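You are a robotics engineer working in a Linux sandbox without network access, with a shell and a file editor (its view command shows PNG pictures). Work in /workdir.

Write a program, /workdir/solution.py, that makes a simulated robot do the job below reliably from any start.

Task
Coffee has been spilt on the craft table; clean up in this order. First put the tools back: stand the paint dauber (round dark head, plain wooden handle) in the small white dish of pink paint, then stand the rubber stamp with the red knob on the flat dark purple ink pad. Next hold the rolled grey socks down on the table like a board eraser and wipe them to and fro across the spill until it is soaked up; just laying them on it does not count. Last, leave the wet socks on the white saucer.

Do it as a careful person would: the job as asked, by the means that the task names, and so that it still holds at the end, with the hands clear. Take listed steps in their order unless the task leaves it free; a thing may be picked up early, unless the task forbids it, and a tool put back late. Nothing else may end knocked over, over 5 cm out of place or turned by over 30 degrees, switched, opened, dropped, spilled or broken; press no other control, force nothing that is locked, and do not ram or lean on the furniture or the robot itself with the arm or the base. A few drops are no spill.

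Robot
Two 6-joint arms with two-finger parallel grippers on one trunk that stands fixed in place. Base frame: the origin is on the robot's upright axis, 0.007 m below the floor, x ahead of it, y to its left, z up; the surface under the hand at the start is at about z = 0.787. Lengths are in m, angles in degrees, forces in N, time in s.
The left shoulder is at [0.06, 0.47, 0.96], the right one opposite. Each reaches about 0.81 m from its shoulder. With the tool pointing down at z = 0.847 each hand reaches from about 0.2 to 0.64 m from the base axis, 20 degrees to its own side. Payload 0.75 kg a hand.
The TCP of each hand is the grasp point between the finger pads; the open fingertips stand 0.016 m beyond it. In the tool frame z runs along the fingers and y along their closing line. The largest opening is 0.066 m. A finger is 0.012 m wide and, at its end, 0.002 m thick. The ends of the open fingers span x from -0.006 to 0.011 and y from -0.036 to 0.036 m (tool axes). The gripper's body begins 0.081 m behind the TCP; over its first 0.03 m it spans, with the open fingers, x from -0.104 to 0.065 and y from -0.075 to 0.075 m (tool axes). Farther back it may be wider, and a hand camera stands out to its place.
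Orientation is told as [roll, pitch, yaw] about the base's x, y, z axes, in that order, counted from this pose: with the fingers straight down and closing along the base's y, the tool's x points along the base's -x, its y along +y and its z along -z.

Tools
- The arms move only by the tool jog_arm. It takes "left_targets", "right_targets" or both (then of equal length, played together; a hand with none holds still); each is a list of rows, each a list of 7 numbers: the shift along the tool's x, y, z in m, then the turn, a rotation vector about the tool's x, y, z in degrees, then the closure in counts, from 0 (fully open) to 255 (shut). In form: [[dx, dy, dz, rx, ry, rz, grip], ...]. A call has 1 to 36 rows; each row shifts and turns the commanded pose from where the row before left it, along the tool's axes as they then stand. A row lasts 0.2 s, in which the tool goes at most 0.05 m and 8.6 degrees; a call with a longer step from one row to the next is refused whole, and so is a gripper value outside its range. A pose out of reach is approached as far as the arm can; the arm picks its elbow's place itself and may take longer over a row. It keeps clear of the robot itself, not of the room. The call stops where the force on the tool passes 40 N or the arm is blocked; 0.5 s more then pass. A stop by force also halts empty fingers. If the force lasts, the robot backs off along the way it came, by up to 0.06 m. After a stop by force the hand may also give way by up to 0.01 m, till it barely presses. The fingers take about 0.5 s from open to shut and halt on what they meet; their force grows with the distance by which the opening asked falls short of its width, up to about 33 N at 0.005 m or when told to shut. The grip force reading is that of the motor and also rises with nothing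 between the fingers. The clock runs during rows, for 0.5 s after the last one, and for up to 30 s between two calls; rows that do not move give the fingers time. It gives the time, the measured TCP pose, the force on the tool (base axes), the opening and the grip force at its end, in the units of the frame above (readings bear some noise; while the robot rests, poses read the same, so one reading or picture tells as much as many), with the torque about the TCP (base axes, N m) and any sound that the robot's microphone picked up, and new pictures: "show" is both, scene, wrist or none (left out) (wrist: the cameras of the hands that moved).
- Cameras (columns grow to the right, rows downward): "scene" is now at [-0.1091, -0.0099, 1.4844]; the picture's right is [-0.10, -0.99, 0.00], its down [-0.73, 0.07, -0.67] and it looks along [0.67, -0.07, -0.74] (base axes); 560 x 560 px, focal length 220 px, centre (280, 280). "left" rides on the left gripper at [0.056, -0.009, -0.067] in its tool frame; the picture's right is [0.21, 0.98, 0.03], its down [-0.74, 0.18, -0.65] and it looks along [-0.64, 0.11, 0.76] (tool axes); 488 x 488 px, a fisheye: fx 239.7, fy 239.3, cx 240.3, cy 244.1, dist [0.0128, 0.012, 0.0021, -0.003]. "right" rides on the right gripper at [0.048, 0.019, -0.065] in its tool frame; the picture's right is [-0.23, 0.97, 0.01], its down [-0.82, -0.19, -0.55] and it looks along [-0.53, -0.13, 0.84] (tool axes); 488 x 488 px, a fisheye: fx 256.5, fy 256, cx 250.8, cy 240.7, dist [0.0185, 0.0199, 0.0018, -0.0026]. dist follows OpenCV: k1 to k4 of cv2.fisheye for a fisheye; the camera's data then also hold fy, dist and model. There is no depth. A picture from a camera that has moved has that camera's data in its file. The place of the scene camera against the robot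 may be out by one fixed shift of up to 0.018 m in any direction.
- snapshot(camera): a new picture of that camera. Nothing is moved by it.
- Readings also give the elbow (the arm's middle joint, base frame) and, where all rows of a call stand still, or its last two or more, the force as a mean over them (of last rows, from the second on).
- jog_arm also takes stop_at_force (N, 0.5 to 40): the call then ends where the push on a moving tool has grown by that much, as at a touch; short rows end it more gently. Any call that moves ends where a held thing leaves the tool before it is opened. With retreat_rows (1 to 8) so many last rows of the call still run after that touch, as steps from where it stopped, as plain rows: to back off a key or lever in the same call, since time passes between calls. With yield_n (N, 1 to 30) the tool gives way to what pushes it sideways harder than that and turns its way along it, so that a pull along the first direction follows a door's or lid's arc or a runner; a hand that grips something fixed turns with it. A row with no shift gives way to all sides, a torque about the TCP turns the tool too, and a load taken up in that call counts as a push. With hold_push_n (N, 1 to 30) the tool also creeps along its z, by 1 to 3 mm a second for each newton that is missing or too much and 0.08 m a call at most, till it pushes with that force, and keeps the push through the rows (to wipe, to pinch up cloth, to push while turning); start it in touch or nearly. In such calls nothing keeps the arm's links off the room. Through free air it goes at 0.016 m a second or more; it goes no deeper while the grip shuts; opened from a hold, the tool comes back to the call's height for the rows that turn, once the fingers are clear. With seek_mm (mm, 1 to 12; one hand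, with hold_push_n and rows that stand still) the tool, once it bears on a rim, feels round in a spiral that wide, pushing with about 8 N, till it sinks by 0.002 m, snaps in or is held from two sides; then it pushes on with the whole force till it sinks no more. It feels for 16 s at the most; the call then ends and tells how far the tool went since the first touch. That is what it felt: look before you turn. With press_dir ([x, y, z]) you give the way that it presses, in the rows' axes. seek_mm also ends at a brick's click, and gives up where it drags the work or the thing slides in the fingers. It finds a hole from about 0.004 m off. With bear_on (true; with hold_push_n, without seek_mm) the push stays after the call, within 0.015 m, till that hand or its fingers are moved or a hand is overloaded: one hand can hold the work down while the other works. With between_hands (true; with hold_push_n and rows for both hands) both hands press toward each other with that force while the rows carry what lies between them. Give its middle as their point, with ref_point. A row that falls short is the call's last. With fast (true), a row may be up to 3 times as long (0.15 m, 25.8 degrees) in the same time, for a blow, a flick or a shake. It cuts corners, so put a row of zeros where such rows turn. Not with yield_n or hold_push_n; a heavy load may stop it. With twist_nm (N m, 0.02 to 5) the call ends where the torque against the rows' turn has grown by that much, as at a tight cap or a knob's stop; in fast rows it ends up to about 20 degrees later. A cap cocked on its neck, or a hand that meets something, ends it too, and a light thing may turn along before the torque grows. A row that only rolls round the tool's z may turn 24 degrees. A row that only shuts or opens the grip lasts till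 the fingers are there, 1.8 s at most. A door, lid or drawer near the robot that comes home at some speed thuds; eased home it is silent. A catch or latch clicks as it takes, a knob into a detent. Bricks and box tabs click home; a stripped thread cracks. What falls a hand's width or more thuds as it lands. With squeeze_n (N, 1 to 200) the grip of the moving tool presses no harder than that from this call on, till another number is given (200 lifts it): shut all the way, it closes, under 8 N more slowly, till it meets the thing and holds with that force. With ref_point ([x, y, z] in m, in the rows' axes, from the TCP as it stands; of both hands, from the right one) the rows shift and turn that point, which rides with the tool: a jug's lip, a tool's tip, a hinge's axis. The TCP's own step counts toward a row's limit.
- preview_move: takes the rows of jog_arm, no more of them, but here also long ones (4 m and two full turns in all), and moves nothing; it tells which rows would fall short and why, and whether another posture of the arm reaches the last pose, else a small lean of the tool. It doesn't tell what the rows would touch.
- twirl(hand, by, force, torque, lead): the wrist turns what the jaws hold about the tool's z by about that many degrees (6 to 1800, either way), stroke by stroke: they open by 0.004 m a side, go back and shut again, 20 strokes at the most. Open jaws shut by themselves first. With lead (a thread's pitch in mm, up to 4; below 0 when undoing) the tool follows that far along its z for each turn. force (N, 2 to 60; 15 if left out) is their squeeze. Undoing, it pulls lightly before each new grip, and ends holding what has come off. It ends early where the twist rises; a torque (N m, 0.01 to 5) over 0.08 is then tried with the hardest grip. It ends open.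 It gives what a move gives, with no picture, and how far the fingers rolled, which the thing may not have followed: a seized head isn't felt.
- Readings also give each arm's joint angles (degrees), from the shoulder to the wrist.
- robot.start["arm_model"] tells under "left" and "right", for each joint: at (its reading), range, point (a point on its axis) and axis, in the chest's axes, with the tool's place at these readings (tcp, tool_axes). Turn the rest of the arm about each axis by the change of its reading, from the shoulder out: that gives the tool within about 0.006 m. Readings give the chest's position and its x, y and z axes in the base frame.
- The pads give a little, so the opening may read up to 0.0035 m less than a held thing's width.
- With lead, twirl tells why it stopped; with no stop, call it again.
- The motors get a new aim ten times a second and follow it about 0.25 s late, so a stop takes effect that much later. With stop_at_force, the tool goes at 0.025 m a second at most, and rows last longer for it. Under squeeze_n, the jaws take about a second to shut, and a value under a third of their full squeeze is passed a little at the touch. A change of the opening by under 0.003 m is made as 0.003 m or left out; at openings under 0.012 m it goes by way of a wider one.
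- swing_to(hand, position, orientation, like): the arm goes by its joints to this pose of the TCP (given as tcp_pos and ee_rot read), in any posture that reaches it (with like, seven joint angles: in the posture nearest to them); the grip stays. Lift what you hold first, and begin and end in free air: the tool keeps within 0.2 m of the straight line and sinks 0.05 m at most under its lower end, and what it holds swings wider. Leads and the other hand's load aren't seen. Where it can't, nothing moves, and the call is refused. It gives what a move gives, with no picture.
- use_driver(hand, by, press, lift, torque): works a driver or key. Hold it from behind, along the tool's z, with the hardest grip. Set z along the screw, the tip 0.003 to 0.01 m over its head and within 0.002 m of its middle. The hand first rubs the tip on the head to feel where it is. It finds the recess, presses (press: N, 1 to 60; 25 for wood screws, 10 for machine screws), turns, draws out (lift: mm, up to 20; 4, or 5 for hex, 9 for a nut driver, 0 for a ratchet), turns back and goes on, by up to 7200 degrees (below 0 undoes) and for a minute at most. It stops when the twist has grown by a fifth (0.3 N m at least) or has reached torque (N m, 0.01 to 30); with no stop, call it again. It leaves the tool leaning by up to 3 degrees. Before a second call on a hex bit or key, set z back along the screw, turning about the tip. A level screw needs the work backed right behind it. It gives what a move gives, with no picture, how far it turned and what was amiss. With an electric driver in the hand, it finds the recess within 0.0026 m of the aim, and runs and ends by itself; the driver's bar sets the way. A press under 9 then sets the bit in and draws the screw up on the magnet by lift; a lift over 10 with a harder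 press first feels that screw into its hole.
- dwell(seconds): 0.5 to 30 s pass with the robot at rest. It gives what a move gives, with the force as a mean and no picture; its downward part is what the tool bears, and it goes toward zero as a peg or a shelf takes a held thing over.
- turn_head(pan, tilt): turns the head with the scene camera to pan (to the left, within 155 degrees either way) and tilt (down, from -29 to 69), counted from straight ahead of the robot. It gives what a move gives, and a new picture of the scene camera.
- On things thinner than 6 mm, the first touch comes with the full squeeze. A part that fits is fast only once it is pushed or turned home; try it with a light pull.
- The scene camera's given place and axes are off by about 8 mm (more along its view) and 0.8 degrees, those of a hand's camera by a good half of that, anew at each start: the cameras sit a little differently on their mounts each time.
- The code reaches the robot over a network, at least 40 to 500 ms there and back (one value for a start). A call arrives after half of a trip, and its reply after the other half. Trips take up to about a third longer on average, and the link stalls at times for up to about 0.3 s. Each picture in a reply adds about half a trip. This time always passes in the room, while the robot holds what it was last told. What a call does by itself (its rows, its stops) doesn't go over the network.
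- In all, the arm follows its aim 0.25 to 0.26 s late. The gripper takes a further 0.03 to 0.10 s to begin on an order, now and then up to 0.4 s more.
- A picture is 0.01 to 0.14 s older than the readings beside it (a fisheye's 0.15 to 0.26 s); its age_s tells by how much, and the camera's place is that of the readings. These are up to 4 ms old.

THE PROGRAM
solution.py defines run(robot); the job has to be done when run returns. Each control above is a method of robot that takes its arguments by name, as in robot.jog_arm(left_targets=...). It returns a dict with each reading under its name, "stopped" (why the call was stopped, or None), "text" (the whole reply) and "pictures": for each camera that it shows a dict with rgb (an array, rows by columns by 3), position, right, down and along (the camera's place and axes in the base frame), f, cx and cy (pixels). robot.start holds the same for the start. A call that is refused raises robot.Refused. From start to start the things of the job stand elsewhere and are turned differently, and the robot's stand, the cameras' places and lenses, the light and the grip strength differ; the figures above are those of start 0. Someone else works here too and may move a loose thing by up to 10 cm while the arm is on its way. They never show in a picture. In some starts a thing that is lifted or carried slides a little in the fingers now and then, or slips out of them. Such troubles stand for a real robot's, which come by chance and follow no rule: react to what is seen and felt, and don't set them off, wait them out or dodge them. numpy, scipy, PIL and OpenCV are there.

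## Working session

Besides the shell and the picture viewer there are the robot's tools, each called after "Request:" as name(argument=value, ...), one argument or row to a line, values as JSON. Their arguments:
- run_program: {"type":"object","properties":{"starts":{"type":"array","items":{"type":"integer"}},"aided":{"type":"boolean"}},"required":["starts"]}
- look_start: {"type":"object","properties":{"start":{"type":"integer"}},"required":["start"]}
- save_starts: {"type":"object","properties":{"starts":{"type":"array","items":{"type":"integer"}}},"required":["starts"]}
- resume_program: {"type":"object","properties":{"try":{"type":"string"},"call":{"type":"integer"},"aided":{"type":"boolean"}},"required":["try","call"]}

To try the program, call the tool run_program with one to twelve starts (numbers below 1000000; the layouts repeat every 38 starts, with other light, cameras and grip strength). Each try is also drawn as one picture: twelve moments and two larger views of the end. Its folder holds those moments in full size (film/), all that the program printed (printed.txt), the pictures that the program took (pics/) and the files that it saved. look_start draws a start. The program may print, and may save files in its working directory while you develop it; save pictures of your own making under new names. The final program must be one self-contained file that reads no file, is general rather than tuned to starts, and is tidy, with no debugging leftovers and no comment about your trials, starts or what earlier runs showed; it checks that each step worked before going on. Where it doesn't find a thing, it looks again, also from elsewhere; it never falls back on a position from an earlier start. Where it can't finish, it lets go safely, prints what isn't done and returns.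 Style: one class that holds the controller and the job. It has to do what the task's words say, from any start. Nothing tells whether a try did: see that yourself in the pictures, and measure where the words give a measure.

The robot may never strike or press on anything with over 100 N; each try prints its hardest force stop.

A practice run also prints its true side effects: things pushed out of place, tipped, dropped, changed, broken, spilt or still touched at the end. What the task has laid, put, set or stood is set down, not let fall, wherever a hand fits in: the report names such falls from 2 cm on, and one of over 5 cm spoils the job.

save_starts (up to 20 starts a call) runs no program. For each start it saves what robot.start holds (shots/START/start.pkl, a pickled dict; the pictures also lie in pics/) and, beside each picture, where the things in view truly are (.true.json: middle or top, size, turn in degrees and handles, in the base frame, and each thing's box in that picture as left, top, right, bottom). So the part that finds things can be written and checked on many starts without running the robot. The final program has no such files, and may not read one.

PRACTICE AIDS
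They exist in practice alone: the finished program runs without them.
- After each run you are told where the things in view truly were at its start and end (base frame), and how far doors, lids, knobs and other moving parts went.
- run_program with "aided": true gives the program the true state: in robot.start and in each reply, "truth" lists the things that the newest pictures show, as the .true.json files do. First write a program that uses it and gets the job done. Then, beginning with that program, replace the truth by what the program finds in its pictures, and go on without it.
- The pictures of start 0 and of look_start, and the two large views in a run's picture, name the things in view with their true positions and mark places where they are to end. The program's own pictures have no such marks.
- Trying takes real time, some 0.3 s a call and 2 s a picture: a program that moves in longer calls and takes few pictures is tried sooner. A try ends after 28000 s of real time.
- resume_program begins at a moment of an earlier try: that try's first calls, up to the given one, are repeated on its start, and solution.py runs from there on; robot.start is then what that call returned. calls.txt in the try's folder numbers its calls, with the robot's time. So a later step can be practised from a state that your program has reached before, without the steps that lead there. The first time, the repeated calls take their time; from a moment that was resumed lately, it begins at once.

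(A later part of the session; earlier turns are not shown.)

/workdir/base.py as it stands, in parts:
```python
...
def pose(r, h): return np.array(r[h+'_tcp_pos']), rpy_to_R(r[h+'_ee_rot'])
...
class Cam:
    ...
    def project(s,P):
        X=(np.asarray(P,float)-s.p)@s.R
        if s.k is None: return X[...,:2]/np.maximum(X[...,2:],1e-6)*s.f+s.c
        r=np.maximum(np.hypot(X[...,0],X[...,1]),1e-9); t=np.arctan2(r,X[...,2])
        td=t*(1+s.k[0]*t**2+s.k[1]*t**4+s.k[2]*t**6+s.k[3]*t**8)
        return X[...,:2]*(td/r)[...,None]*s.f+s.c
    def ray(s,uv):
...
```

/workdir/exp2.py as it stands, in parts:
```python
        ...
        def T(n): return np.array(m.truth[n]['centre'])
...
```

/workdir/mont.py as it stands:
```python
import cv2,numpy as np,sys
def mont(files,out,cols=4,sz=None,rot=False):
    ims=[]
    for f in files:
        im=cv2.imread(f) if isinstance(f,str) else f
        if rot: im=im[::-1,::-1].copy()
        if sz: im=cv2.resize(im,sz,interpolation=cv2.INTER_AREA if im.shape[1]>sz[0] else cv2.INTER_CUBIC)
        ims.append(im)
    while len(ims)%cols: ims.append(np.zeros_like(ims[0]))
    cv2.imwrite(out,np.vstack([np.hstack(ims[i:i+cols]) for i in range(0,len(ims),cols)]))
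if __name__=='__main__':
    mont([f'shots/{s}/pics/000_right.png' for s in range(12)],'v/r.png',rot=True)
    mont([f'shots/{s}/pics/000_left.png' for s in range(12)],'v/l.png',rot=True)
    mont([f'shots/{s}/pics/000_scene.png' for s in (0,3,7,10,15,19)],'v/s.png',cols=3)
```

View /workdir/v/a.png

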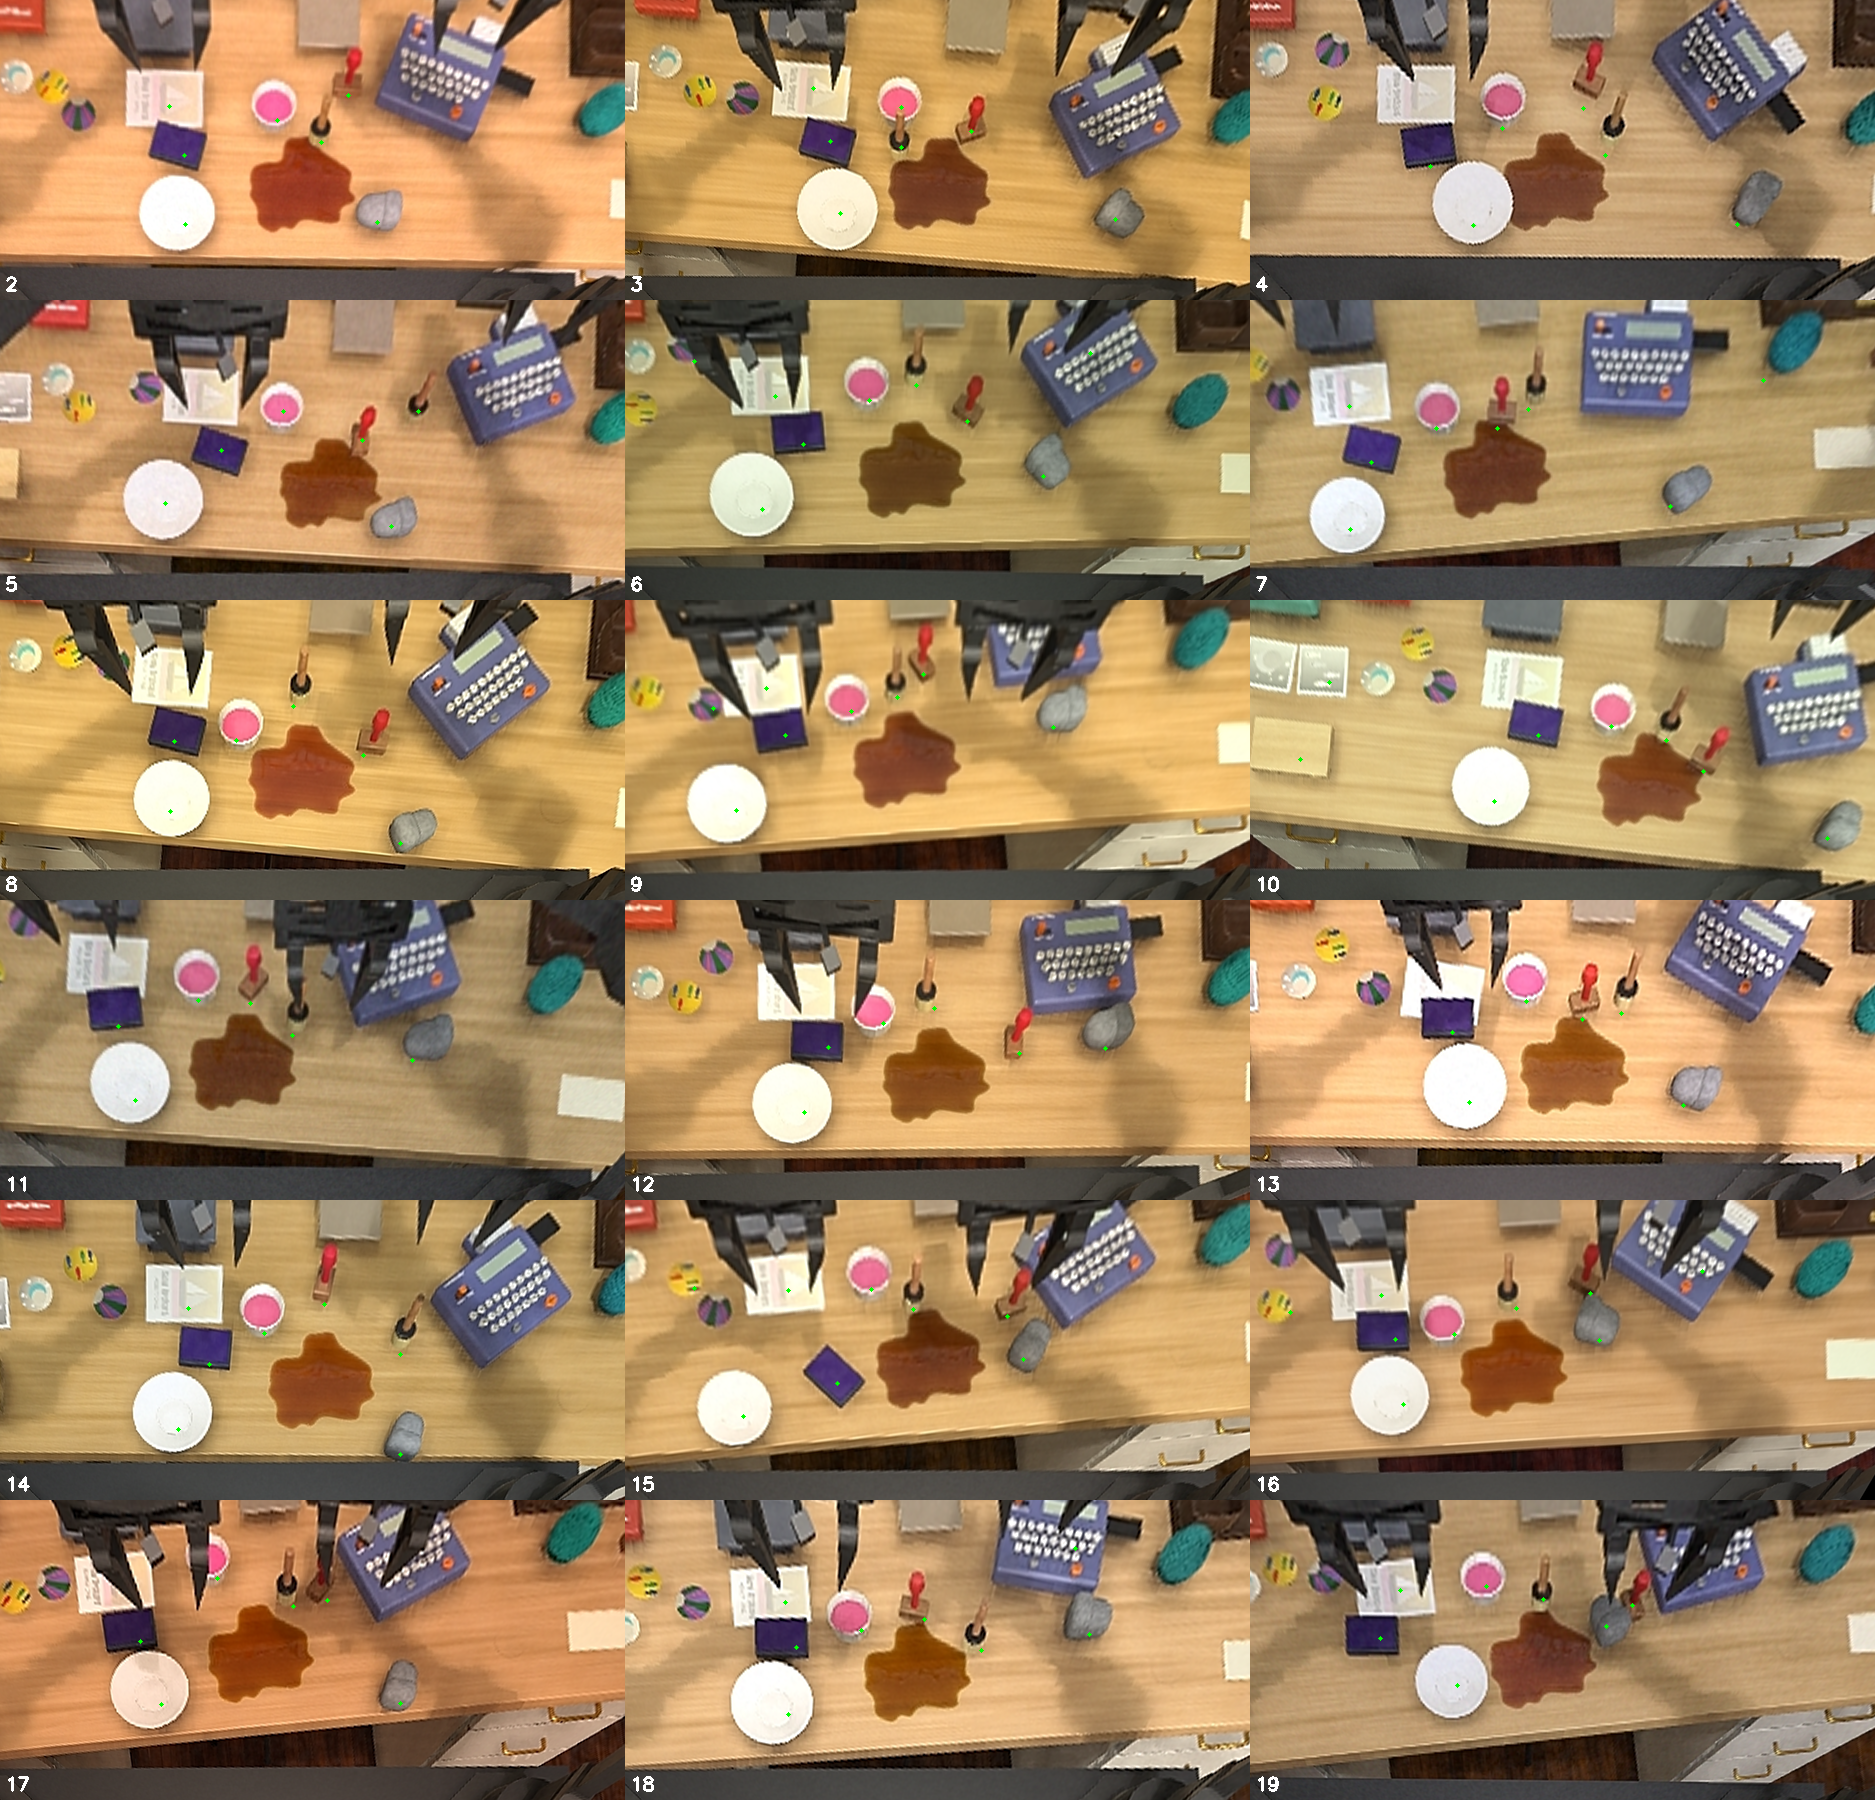

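```bash
cd /workdir; cat > colstat.py <<'E'
from base import *
import json
np.set_printoptions(precision=2,suppress=True,linewidth=220)
def wb(rgb):
    px=cv2.blur(rgb,(5,5))[::3,::3].reshape(-1,3).astype(float)
    px=px[(px.min(1)>70)&(px.max(1)<245)]
    l=np.log(px); l-=l.mean(1,keepdims=True); c=np.zeros(3)
    for w in(.2,.12,.08): c=np.median(l[np.abs(l-c).max(1)<w],0)
    return np.exp(-c)
for s in range(20):
    d=pickle.load(open(f'shots/{s}/start.pkl','rb'))
    th={t['name']:t for t in json.load(open(f'shots/{s}/pics/000_scene.true.json'))['things'] if not(t['name']=='rubber stamp' and t['centre'][1]<-.6)}
    z=th['saucer']['foot_top_z'][0]
    for cam in ['scene','right' if s%2 else 'left']:
        c=Cam(d['pictures'][cam]); g=wb(c.rgb)
        hsv=cv2.cvtColor((cv2.GaussianBlur(c.rgb,(0,0),.7)*g/255).astype(np.float32),cv2.COLOR_RGB2HSV)
        H,S,V=hsv.transpose(2,0,1); H=(H+180)%360-180
        vv,uu=np.indices(H.shape); rays=c.ray(np.stack([uu,vv],-1))
        def near(n,r,dz=None,off=(0,0,0)):
            if n not in th: return H>999
            p=np.array(th[n]['centre'])+off
            if dz is not None: p[2]=z+dz
            return np.linalg.norm(np.cross(rays,p-c.p),axis=-1)<r
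        o=f'{s:2d}{cam[0]} {g[0]/g[1]:.2f} {g[2]/g[1]:.2f}'
        tab=near('saucer',.3)&(H>10)&(H<60)&(S>.2); St=np.median(S[tab]); Vt=np.median(V[tab])
        for n,m in [('tab',tab),('spill',near('dish of pink paint',.04,0,(-.14,-.08,0))&(S>St+.1)),('red',near('rubber stamp',.03,.06)&(H<8)&(H>-20)&(S>.55)),('pink',near('dish of pink paint',.05)&(H<-5)&(H>-60)&(S>.3)),('pad',near('ink pad',.05)&(H<-60)&(H>-140)&(S>.35)),('sock',near('rolled socks',.035)&(S<.2)&(V>.2)),('sauc',near('saucer',.04)),('disc',near('paint dauber',.04,.02)&(V<.3*Vt))]:
            o+=f' |{n[:3]} '+(f'{np.median(H[m]):4.0f} {100*np.median(S[m]):2.0f} {100*np.median(V[m])/(Vt if n!="tab" else 1):3.0f}' if m.sum()>5 else ' '*11)
        print(o)
E
python3 colstat.py
```

```text
 0s 1.02 1.13 |tab   30 45  71 |spi   16 70  75 |red    2 65  66 |pin  -32 53 131 |pad -102 49  41 |soc  -97  4  84 |sau  -81  6 136 |dis            
 0l 1.06 1.08 |tab   34 48  48 |spi   22 81  98 |red             |pin  -24 56 191 |pad -100 62  59 |soc -116  5 111 |sau  -83  4 192 |dis   28 23  12
 1s 1.07 1.16 |tab   33 43  64 |spi   28 68  68 |red   -0 67  95 |pin  -24 47 134 |pad -103 59  71 |soc -116  3  68 |sau -100  4 146 |dis            
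 1r 0.98 1.09 |tab   34 47  75 |spi   29 76  68 |red   -5 74 100 |pin             |pad -103 61  74 |soc -129  4  64 |sau             |dis   26 16  26
 2s 0.89 1.06 |tab   33 44  86 |spi   13 73  64 |red    3 74  82 |pin  -34 53 104 |pad -102 60  56 |soc -131  7  82 |sau -162 15 123 |dis   29 50  27
 2l 1.01 1.10 |tab   31 39  75 |spi   14 79  63 |red    0 61  56 |pin  -29 52  99 |pad -105 58  59 |soc -137  7  73 |sau -121  6 133 |dis   29 12  24
 3s 0.94 1.19 |tab   36 47  71 |spi   17 63  55 |red    4 78  95 |pin  -24 53 124 |pad -100 63  59 |soc -128  6  66 |sau -134  5 135 |dis   33 40  28
 3r 0.97 1.10 |tab   33 42  44 |spi   17 62  93 |red    0 68 157 |pin             |pad -101 60  95 |soc -133  6 112 |sau -139  4 222 |dis            
 4s 0.99 1.06 |tab   31 37  73 |spi   16 57  60 |red    1 72  82 |pin  -23 50 107 |pad -102 58  48 |soc  -95  6  62 |sau -102  5 123 |dis   25 38  23
 4l 1.02 1.07 |tab   28 38  85 |spi   13 59  65 |red             |pin  -26 54 115 |pad -104 58  52 |soc             |sau -102  7 122 |dis   17 13  28
 5s 0.94 1.04 |tab   33 44  73 |spi   22 79  64 |red    3 77 101 |pin  -27 48 122 |pad -101 61  54 |soc -131  5  85 |sau -143  5 133 |dis   26 64  26
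 5r 1.03 1.12 |tab   35 41  79 |spi   27 84  57 |red             |pin             |pad -100 60  47 |soc -135  5  75 |sau             |dis   27 20  22
 6s 1.05 1.15 |tab   34 44  64 |spi   27 69  56 |red    6 76  85 |pin  -26 54 125 |pad -102 61  50 |soc -121  7  83 |sau  -93  2 141 |dis   35 55  28
 6l 1.02 1.11 |tab   32 43  64 |spi   25 77  60 |red             |pin  -32 55 128 |pad -104 62  56 |soc             |sau -100  1 140 |dis   31 31  19
 7s 1.04 1.00 |tab   36 46  68 |spi   19 67  61 |red    2 66  95 |pin  -18 49 115 |pad -101 59  68 |soc -107  5  79 |sau  -23  2 137 |dis            
 7r 1.14 1.07 |tab             |spi             |red             |pin             |pad             |soc  -86  5 nan |sau             |dis            
 8s 0.96 1.19 |tab   37 45  74 |spi   17 67  79 |red    3 75  93 |pin  -26 50 124 |pad -102 58  48 |soc -136  6  82 |sau -139 12 142 |dis   33 45  25
 8l 0.95 1.06 |tab   37 45  55 |spi   18 71  93 |red    3 73 112 |pin  -26 47 137 |pad -102 58  57 |soc             |sau -144 10 152 |dis   32 13  27
 9s 1.00 1.12 |tab   34 48  71 |spi   16 63  70 |red    4 74 100 |pin  -22 51 124 |pad -101 59  49 |soc -129  5  91 |sau -121  6 144 |dis            
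 9r 0.98 1.05 |tab   30 46  69 |spi   12 61  66 |red   -6 74  91 |pin             |pad -103 60  44 |soc  -22  4  54 |sau             |dis   19 18  24
10s 1.05 1.14 |tab   32 36  81 |spi   17 59  62 |red    2 67  84 |pin  -25 49 115 |pad -104 57  64 |soc -111  6  75 |sau  -93 10 129 |dis   32 50  26
10l 0.98 1.09 |tab   33 34  84 |spi             |red             |pin             |pad             |soc             |sau    0  7   0 |dis            
11s 1.02 1.01 |tab   34 42  61 |spi   21 70  62 |red   -1 68 107 |pin  -20 51 132 |pad -103 58  60 |soc  -76  3  68 |sau  -58  1 149 |dis   34 47  25
11r 0.95 1.02 |tab   30 45  49 |spi   24 87  98 |red   -5 75 136 |pin  -24 49 181 |pad             |soc   23 10  78 |sau -164  7 211 |dis   28 21  29
12s 0.97 1.13 |tab   33 44  72 |spi   27 74  67 |red   -0 73 104 |pin  -29 49 128 |pad -103 59  50 |soc -125  4  64 |sau -149  6 138 |dis            
12l 0.97 1.14 |tab   36 40  52 |spi   33 74  88 |red    6 79 127 |pin  -20 45 165 |pad  -99 54  62 |soc             |sau -131  5 175 |dis   31 32  13
13s 0.94 1.02 |tab   34 42  87 |spi   26 68  66 |red    5 75  94 |pin  -32 46 108 |pad  -99 57  47 |soc -130  5  78 |sau -168  7 118 |dis   28 43  25
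13r 1.03 1.04 |tab   29 43  58 |spi   26 75  84 |red   -1 68 123 |pin  -32 50 151 |pad             |soc -137  8 100 |sau    0  0   0 |dis    6  8  29
14s 1.02 1.03 |tab   36 48  73 |spi   21 77  76 |red   -2 73  96 |pin  -19 53 128 |pad -104 60  61 |soc -135  5  75 |sau  -35  2 130 |dis   29 28  26
14l 1.03 1.12 |tab   34 44  68 |spi   21 86  73 |red             |pin  -25 53 130 |pad -106 62  66 |soc             |sau -118  3 139 |dis            
15s 0.96 1.09 |tab   35 43  71 |spi   20 70  61 |red    4 68  91 |pin  -25 49 121 |pad -102 58  68 |soc   -8  3  64 |sau -150  5 140 |dis            
15r 1.03 1.04 |tab   33 45  71 |spi   18 63  55 |red   -1 68  99 |pin  -24 41  81 |pad -104 60  68 |soc -133  4  59 |sau   21 23 101 |dis   18 12  25
16s 0.99 1.07 |tab   30 44  74 |spi   24 81  72 |red    3 77  69 |pin  -23 51 115 |pad -104 59  51 |soc -102  4  67 |sau  -99  2 127 |dis   28 45  27
16l 0.92 1.04 |tab   30 43  68 |spi   26 94  82 |red             |pin  -25 54 126 |pad -104 61  55 |soc  -25  4  65 |sau -116  4 137 |dis   24 16  26
17s 0.89 1.13 |tab   28 47  64 |spi   24 93  74 |red    4 70  49 |pin  -31 53 127 |pad -100 62  44 |soc -124  6  83 |sau  -64  2 133 |dis   19 47  23
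17r 1.00 1.09 |tab   30 44  57 |spi   28 86  99 |red   -1 71 101 |pin             |pad -100 56  57 |soc -130  5 105 |sau -117  5 180 |dis   20  7  30
18s 0.98 1.06 |tab   31 39  79 |spi   28 81  69 |red    3 70  91 |pin  -21 53 106 |pad -100 57  42 |soc -126  5  71 |sau -129  2 126 |dis   23 36  23
18l 1.00 1.06 |tab   31 44  61 |spi   30 95  79 |red             |pin  -21 59 120 |pad -100 64  49 |soc             |sau -114  3 140 |dis   21 10  25
19s 1.01 1.01 |tab   31 42  63 |spi   12 62  71 |red    1 72  85 |pin  -24 52 130 |pad -102 59  46 |soc  -70  3  57 |sau  -97  3 142 |dis            
19r 1.01 1.05 |tab   29 42  59 |spi   12 64  89 |red   -5 74 117 |pin             |pad -104 59  54 |soc -107  3  73 |sau -107  4 160 |dis    0  9  30
numpy/_core/fromnumeric.py:3860: RuntimeWarning: Mean of empty slice.
  return _methods._mean(a, axis=axis, dtype=dtype,
numpy/_core/_methods.py:144: RuntimeWarning: invalid value encountered in divide
  ret = ret.dtype.type(ret / rcount)
```

```bash
cd /workdir; cat > fing.py <<'E'
from base import *
from mont import mont
from scipy.optimize import least_squares
np.set_printoptions(precision=1,suppress=True,linewidth=220)
def gap(part,eye,rays):
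    axis=part.mean(0)-eye; axis/=np.linalg.norm(axis)
    B=np.linalg.svd(axis[None])[2][1:].T
    flat=lambda v:(v@B)/np.maximum(v@axis,.05*np.linalg.norm(v,axis=1))[:,None]
    c=flat(part-eye); c=c[cv2.convexHull(c.astype(np.float32),returnPoints=False)[:,0]]
    e=np.roll(c,-1,0)-c; n=np.c_[e[:,1],-e[:,0]]/np.linalg.norm(e,axis=1)[:,None]
    return (flat(rays)@n.T-(n*c).sum(1)).max(1)
def wedge(m,s,zb=-.02):
    a1,a2,b,c,d,e,f,g=m/1000
    v=np.array([[a1,0,.016],[a2,0,.016],[a1,b,.016],[a2,b,.016],[c,0,zb],[c,d,zb],[e,0,zb],[g,f,zb]])
    v[:,1]=s*(v[:,1]+.033); return v
m=np.array([-4.5,4.5,2,-12,6,12,12,12.])
D=[]
for s in range(20):
    d=pickle.load(open(f'shots/{s}/start.pkl','rb'))
    for h in ['left','right']:
        p,R=pose(d,h); c=Cam(d['pictures'][h]); c.p=R.T@(c.p-p); c.R=R.T@c.R
        V=cv2.GaussianBlur(c.rgb,(0,0),.7).max(2).astype(np.float32)
        hi=cv2.dilate(V,np.ones((9,9))); lo=cv2.erode(V,np.ones((9,9)))
        dark=(V<(hi+lo)/2); edge=dark&(cv2.dilate((~dark).astype(np.uint8),cv2.getStructuringElement(cv2.MORPH_CROSS,(3,3)))>0)&(lo<85)&(hi>1.8*lo)&(hi>90)
        uv=np.argwhere(edge)[:,::-1].astype(float)
        D.append(dict(c=c,uv=uv,rays=c.ray(uv),o=np.zeros(3)))
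def sel(d,w):
    c=d['c'];d['sel']=[]
    for s in(-1,1):
        eye=c.p+d['o']/1000
        tip=np.array([0,s*.033,.016])-eye; tip/=np.linalg.norm(tip)
        g=gap(wedge(m,s),eye,d['rays'])*250
        d['sel'].append(np.nonzero((np.abs(g)<w)&(d['rays']@tip>np.cos(.25)))[0][::2])
def res(d,m,o): return np.concatenate([gap(wedge(m,s),d['c'].p+o/1000,d['rays'][k])*250 for s,k in zip((-1,1),d['sel'])])
for w in(20,10,6):
    for d in D:
        sel(d,w); d['o']=least_squares(lambda o:np.r_[res(d,m,o),o/3],d['o'],loss='cauchy',f_scale=w/4).x
for w in (8,4,3):
    for d in D: sel(d,w)
    ns=[len(res(d,m,d['o']))+3 for d in D]; sp=np.zeros((sum(ns),8+120),bool); sp[:,:8]=1; k=0
    for i,n in enumerate(ns): sp[k:k+n,8+3*i:11+3*i]=1; k+=n
    x=least_squares(lambda x:np.concatenate([np.r_[res(d,x[:8],x[8+3*i:11+3*i]),x[8+3*i:11+3*i]/3] for i,d in enumerate(D)]),np.r_[m,np.ravel([d['o'] for d in D])],jac_sparsity=sp,loss='soft_l1',f_scale=1,max_nfev=40).x
    m=x[:8]
    for i,d in enumerate(D): d['o']=x[8+3*i:11+3*i]
    O=np.array([d['o'] for d in D]); print(m,O.mean(0),O.std(0),np.abs(O).max(0))
print([round(float(np.median(np.abs(res(d,m,d['o'])))),2) for d in D])
ims=[]
for d in D[:8]:
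    c=d['c']; c.p=c.p+d['o']/1000
    im=(255*(c.rgb[...,::-1]/255.)**.6).astype(np.uint8).copy()
    for s in(-1,1):
        v=wedge(m,s)
        for i,j in[(0,1),(0,4),(1,6),(2,5),(3,7),(4,6),(6,7)]:
            cv2.polylines(im,[c.project(v[i]+np.linspace(0,2 if j-i>2 else 1,20)[:,None]*(v[j]-v[i])).round().astype(np.int32)],False,(0,255,0))
    ims.append(im[::-1,::-1])
mont(ims,'v/a.png')
E
time python3 fing.py
```

```text
[ -2.5   6.6  -1.3 -10.9   0.   17.6  13.2  14.9] [-2.4 -0.9  1.7] [3.5 2.8 3.9] [10.2  6.5 10.4]
[ -1.9   7.1  -1.5 -11.   -0.   18.   13.6  15.3] [-2.2 -0.9  2.5] [3.5 2.8 4. ] [10.1  6.4 12.2]
[ -1.5   7.5  -1.7 -10.9   0.   18.4  13.7  15.5] [-2.1 -0.9  3.1] [3.5 2.8 4.1] [ 9.9  6.5 14. ]
[0.37, 0.59, 0.54, 0.36, 0.49, 0.47, 0.29, 0.42, 0.28, 0.45, 0.28, 0.69, 0.25, 0.42, 0.51, 0.44, 0.34, 0.6, 0.37, 0.56, 0.32, 0.33, 0.68, 0.38, 0.27, 0.32, 0.35, 0.46, 0.41, 0.37, 0.36, 0.41, 0.33, 0.43, 0.31, 0.78, 0.35, 0.45, 0.31, 0.79]
real	0m8.177s
user	0m8.251s
sys	0m0.120s
```

View /workdir/v/a.png

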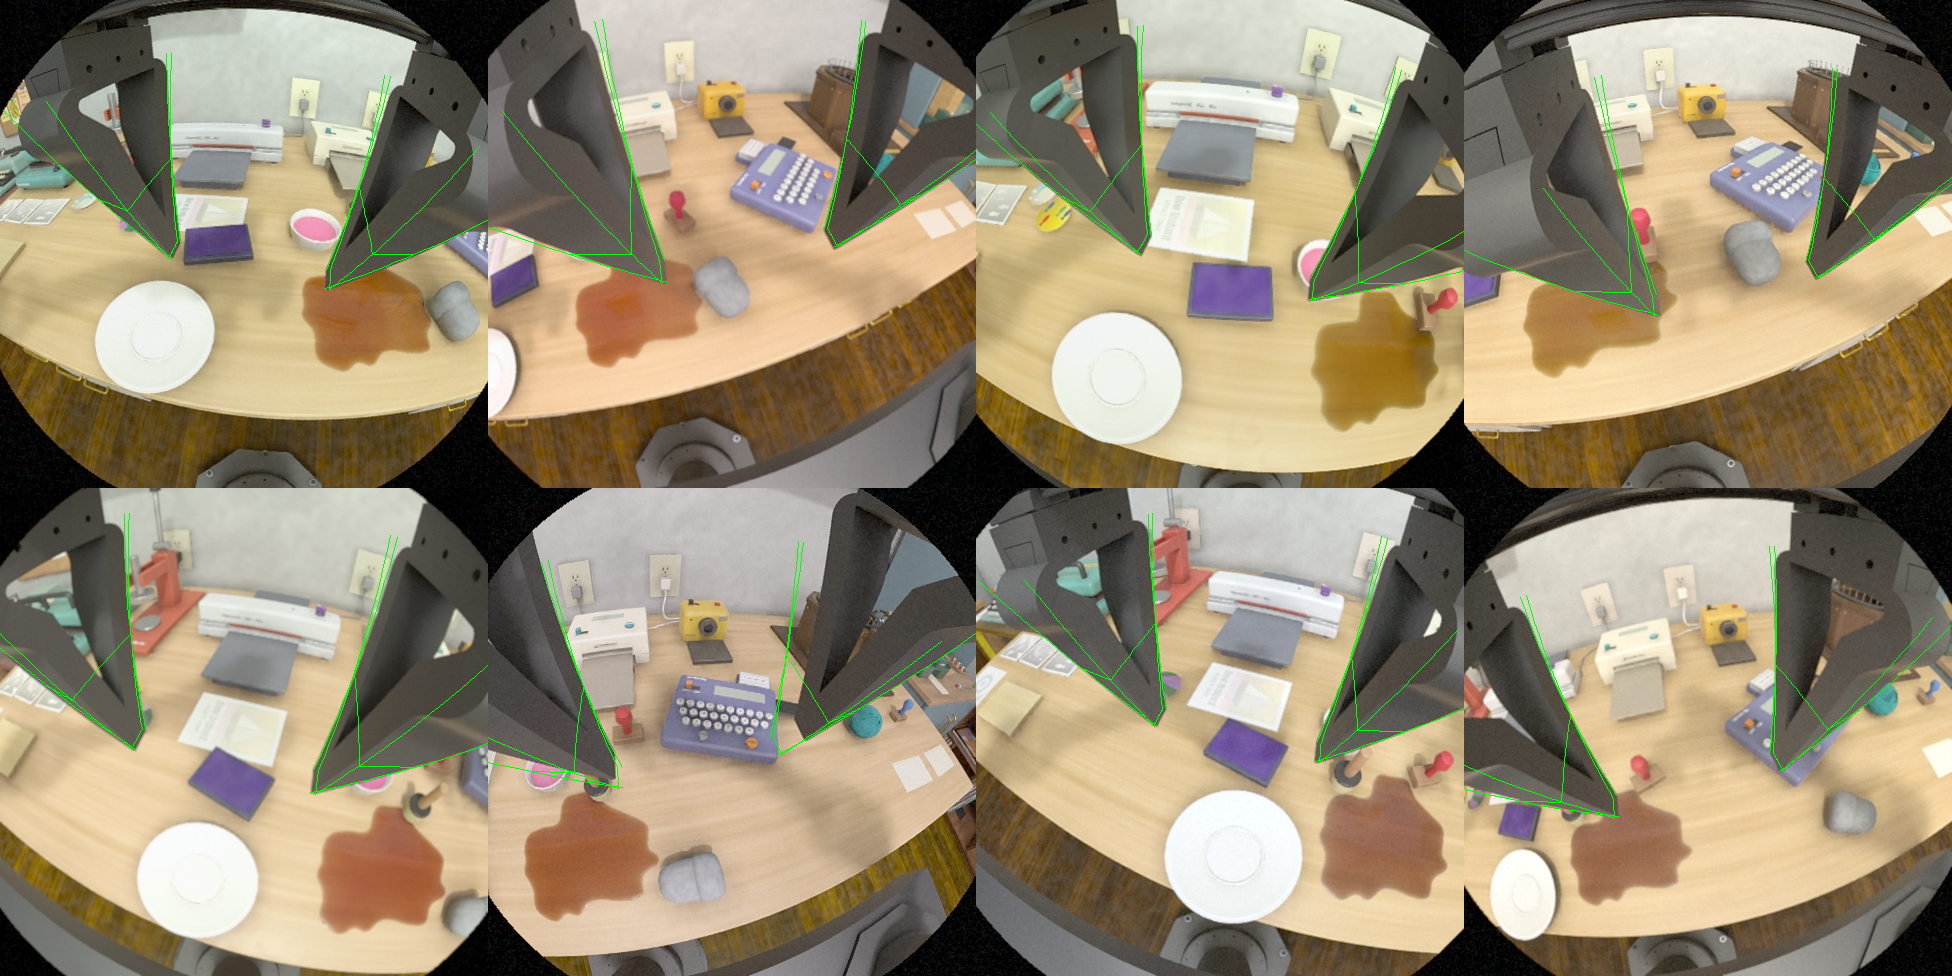

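```bash
cd /workdir; cat > fing.py <<'E'
from base import *
from mont import mont
from scipy.optimize import minimize
from scipy import ndimage as ndi
np.set_printoptions(precision=1,suppress=True,linewidth=220)
def probes(m,w):
    a1,a2,b,c,g,f=m/1000
    out=[];ins=[]
    t=np.linspace(0.03,.97,16)[:,None]
    for s in(-1,1):
        M=np.array([1,s,1])
        for A,B,n in[([a1,.033,.016],[c,.033,-.04],[0,-1,0]),([a2,.033+b,.016],[g,.033+f,-.025],[.7,.7,0])]:
            P=np.array(A)*(1-t)+t*np.array(B); out.append((P+w*np.array(n))*M); ins.append((P-w*np.array(n))*M)
        if TIP:
            P=np.array([a1,.033,.016])*(1-t[2::4])+t[2::4]*np.array([a2,.033,.016]); n=np.array([0,-1,0]); out.append((P+w*n)*M); ins.append((P-w*n)*M)
    return np.vstack(ins),np.vstack(out)
TIP=1
def score(d,m,O,w):
    v=[]
    for P in probes(m,w):
        uv=d['c'].project(P[None]-O[:,None]); v.append(ndi.map_coordinates(d['L'],[uv[...,1],uv[...,0]],order=1,mode='nearest'))
    return np.tanh(v[1]-v[0]).mean(1)
m=np.array([-4.5,4.5,1,-16,13,18.])
D=[]
for s in range(20):
    d=pickle.load(open(f'shots/{s}/start.pkl','rb'))
    for h in ['left','right']:
        p,R=pose(d,h); c=Cam(d['pictures'][h]); c.p=R.T@(c.p-p); c.R=R.T@c.R
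        D.append(dict(c=c,L=cv2.GaussianBlur(c.rgb,(0,0),1).max(2)/100.,o=np.zeros(3)))
G=lambda n:np.mgrid[-n:n+1,-n:n+1,-n:n+1].reshape(3,-1).T
for it in range(5):
    for d in D:
        o=np.zeros(3)
        for n,st,w in[(7,.002,.0016),(3,.001,.001),(3,.0004,.0005),(2,.0002,.0004)]:
            O=o+G(n)*st; sc=score(d,m,O,w); o=O[sc.argmax()]
        d['o']=o; d['s']=score(d,m,o[None],.001)[0]
    O=np.array([d['o'] for d in D])*1000; print(m,O.mean(0),O[::2].mean(0),O.std(0),np.abs(O).max(0),np.mean([d['s'] for d in D]))
    if it<4:
        x=O.mean(0)[0]; m[[0,1,3,4]]-=x
        for d in D: d['o'][0]-=x/1000
        m=minimize(lambda m:-sum(score(d,m,d['o'][None],.0005)[0] for d in D),m,method='Powell').x
print(np.array([d['s'] for d in D])*10); print(O[4:6]); print((np.array([d['c'].R.T@d['o'] for d in D])*1000).std(0))
ims=[]
for d in D[4:8]+sorted(D,key=lambda d:d['s'])[:4]:
    c=d['c']
    im=(255*(c.rgb[...,::-1]/255.)**.6).astype(np.uint8).copy()
    for u in c.project(probes(m,0)[0]-d['o']).round().astype(int): cv2.circle(im,tuple(map(int,u)),1,(0,255,0),-1)
    ims.append(im[::-1,::-1][40:340])
mont(ims,'v/a.png')
E
time python3 fing.py
```

```text
[ -4.5   4.5   1.  -16.   13.   18. ] [-3.3 -0.9 -1. ] [-2.   0.1 -1.6] [3.7 2.7 4.4] [11.6  6.4 11. ] 0.6976274533342491
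[ -1.8   7.7   1.2 -12.3  17.1  16.2] [-0.2 -0.9 -0.5] [ 1.2  0.2 -1.2] [3.7 2.7 4.4] [ 8.4  6.4 11.4] 0.7107306858729714
[ -1.9   8.    0.9 -12.   17.4  15.8] [-0.1 -0.9 -0.2] [ 1.2  0.3 -0.8] [3.7 2.7 4.4] [ 8.2  6.6 11.6] 0.7131949188178002
[ -2.    8.2   0.6 -11.9  17.7  15.4] [-0.1 -0.9 -0. ] [ 1.2  0.3 -0.6] [3.6 2.7 4.4] [ 8.2  6.6 11.6] 0.7124214094783715
[ -2.1   8.3   0.6 -11.7  17.8  15.3] [ 0.  -0.9 -0. ] [ 1.3  0.3 -0.7] [3.6 2.7 4.3] [ 8.   6.6 11.6] 0.7123482494556848
[7.1 6.5 8.  6.1 7.9 6.4 7.7 6.4 8.4 6.8 7.9 6.3 7.7 6.8 7.8 6.3 7.4 7.  7.7 7.  6.7 7.6 7.4 5.9 7.2 6.4 8.1 6.4 7.7 5.9 7.5 7.7 7.5 7.1 7.4 6.7 6.8 7.1 7.8 6.7]
[[ 0.2  3.   2. ]
 [-5.4 -0.4 11.6]]
[2.8 2.4 5.1]
real	0m17.863s
user	0m16.697s
sys	0m1.368s
```

View /workdir/v/a.png

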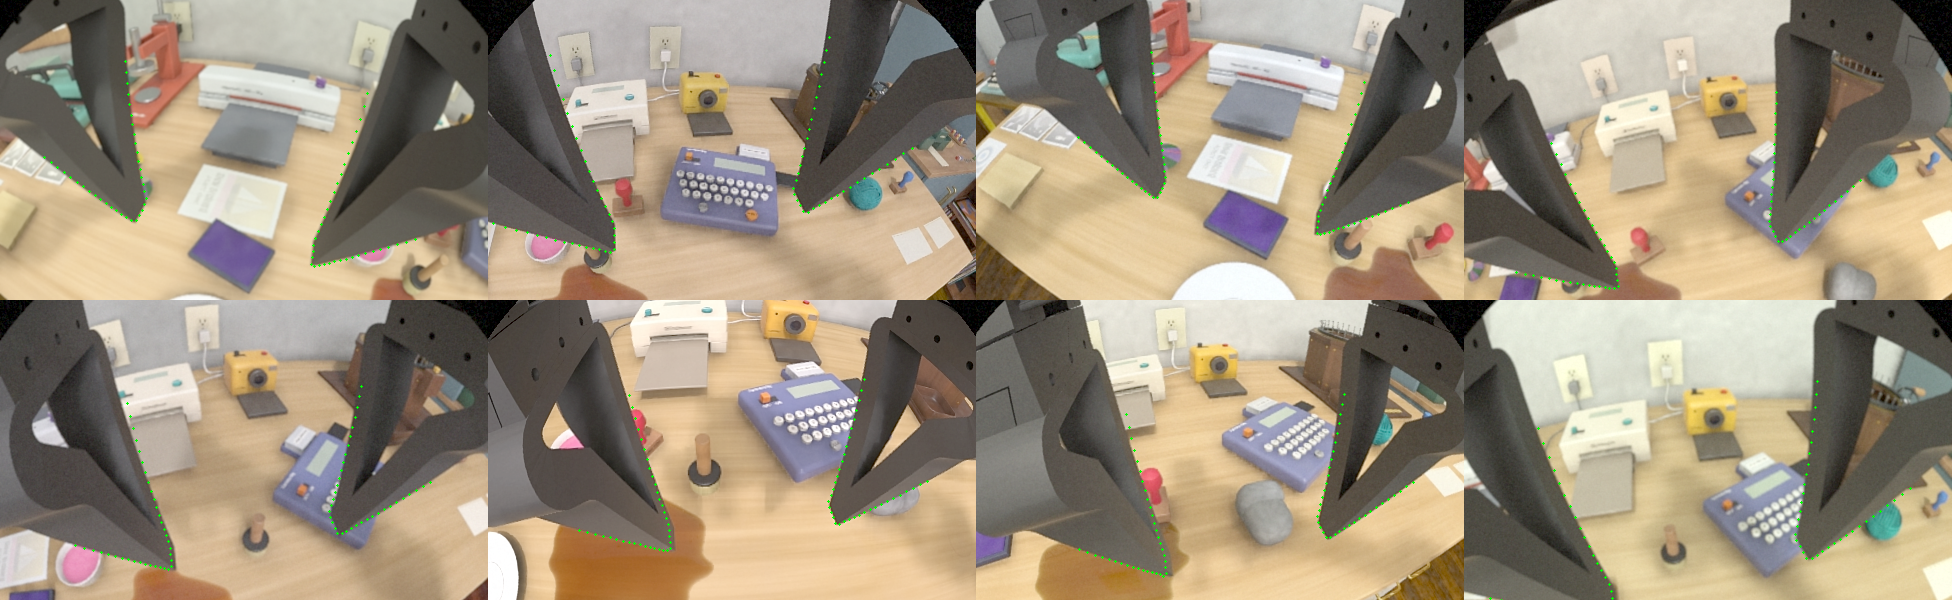

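```bash
cd /workdir; sed -i 's/a1,a2,b,c,g,f=m\/1000/a1,a2,b,c,g,f,k=m\/1000/; s/\[c,.033,-.04\]/[c,.033+k,-.04]/; s/^m=np.array.*/m=np.array([-2.7,7.7,.7,-12.3,17.2,15.3,1.5])/; s/x=O.mean(0)\[0\]; /x=(m[0]+m[1])\/2-2.5; /' fing.py; python3 fing.py | tail -6
cat > meas.py <<'E'
from base import *
from mont import mont
log=pickle.load(open('runs/003_start2/log.pkl','rb'))
L=[e for e in log[1:] if 'right' in e['r']['pictures']]
ims=[]
for i,n in[(3,'paint dauber'),(15,'rubber stamp'),(2,'paint dauber')]:
    e=L[i]; p,R=pose(e['r'],'right'); c=Cam(e['r']['pictures']['right']); c.p=c.p+R@[-.006,-.0004,.0116]
    t=e['truth'][n]; o=np.array(t['centre']); o[2]=t['foot_top_z'][0]
    U,W=np.meshgrid(np.arange(.045,-.045,-.00015),np.arange(.1,-.02,-.00015))
    uv=c.project(o+U[...,None]*R[:,1]+W[...,None]*[0,0,1]).astype(np.float32)
    im=cv2.remap((255*(c.rgb[...,::-1]/255.)**.7).astype(np.uint8),uv[...,0],uv[...,1],cv2.INTER_CUBIC)
    for k in range(-2,10): y=int((.1-k*.01)/.00015); im[y:y+1,::3]=(0,255,0); cv2.putText(im,str(k*10),(0,y),0,.5,(0,255,0))
    for k in range(-4,5): x=int((.045-k*.01)/.00015); im[::3,x]=(0,255,0)
    ims.append(im); print(c.p-o)
mont(ims,'v/a.png',cols=3)
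c=Cam(L[0]['r']['pictures']['right'])
for s in range(6):
    d=pickle.load(open(f'shots/{s}/start.pkl','rb')); c=Cam(d['pictures']['left'])
    vv,uu=np.indices((488,488)); b=c.rgb.max(2)>60
    print(c.f,c.c,np.hypot(uu-c.c[0],vv-c.c[1])[b].max().round(),np.hypot(uu-244,vv-244)[b].max().round(),np.arccos(c.ray(np.stack([uu,vv],-1))@c.R[:,2])[b].max().round(3))
E
python3 meas.py
```

```text
[ -2.4   7.4   1.3 -19.7  16.8  16.2   4.1] [-0.3 -0.8 -1.1] [ 0.9 -0.2 -1.5] [3.7 2.6 4.6] [ 8.4  6.6 11. ] 0.7541049183941076
[ -2.5   7.3   1.5 -19.9  16.8  16.5   4.2] [-0.3 -0.9 -1. ] [ 0.9 -0.2 -1.4] [3.7 2.6 4.6] [ 8.4  6.8 11.4] 0.7553386835939506
[7.3 7.4 8.1 6.8 8.3 6.7 8.  6.4 8.5 7.  8.9 7.  8.  7.2 7.8 7.7 8.1 7.6 8.5 7.1 6.9 7.6 7.8 6.4 7.7 7.1 8.2 6.9 8.  6.8 7.8 7.9 8.3 7.4 7.6 7.1 7.5 7.5 8.1 7.1]
[[-0.6  2.6  2.2]
 [-6.  -0.2 11.4]]
[2.6 2.4 5.4]
[-0.05325031 -0.0287095   0.09635693]
[-0.06448753 -0.02334462  0.06565393]
[-0.05332499 -0.02856443  0.14203998]
[239.7 239.3] [240.3 244.1] 278.0 281.0 1.123
[267.1 266.6] [248.7 252.7] 298.0 300.0 1.123
[265.7 265.2] [242.1 238.2] 299.0 305.0 1.125
[264.9 264.4] [234.6 253.2] 312.0 314.0 1.122
[246.8 246.3] [241.3 229.4] 279.0 292.0 1.123
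[246.9 246.5] [244.1 241.9] 294.0 295.0 1.122
```

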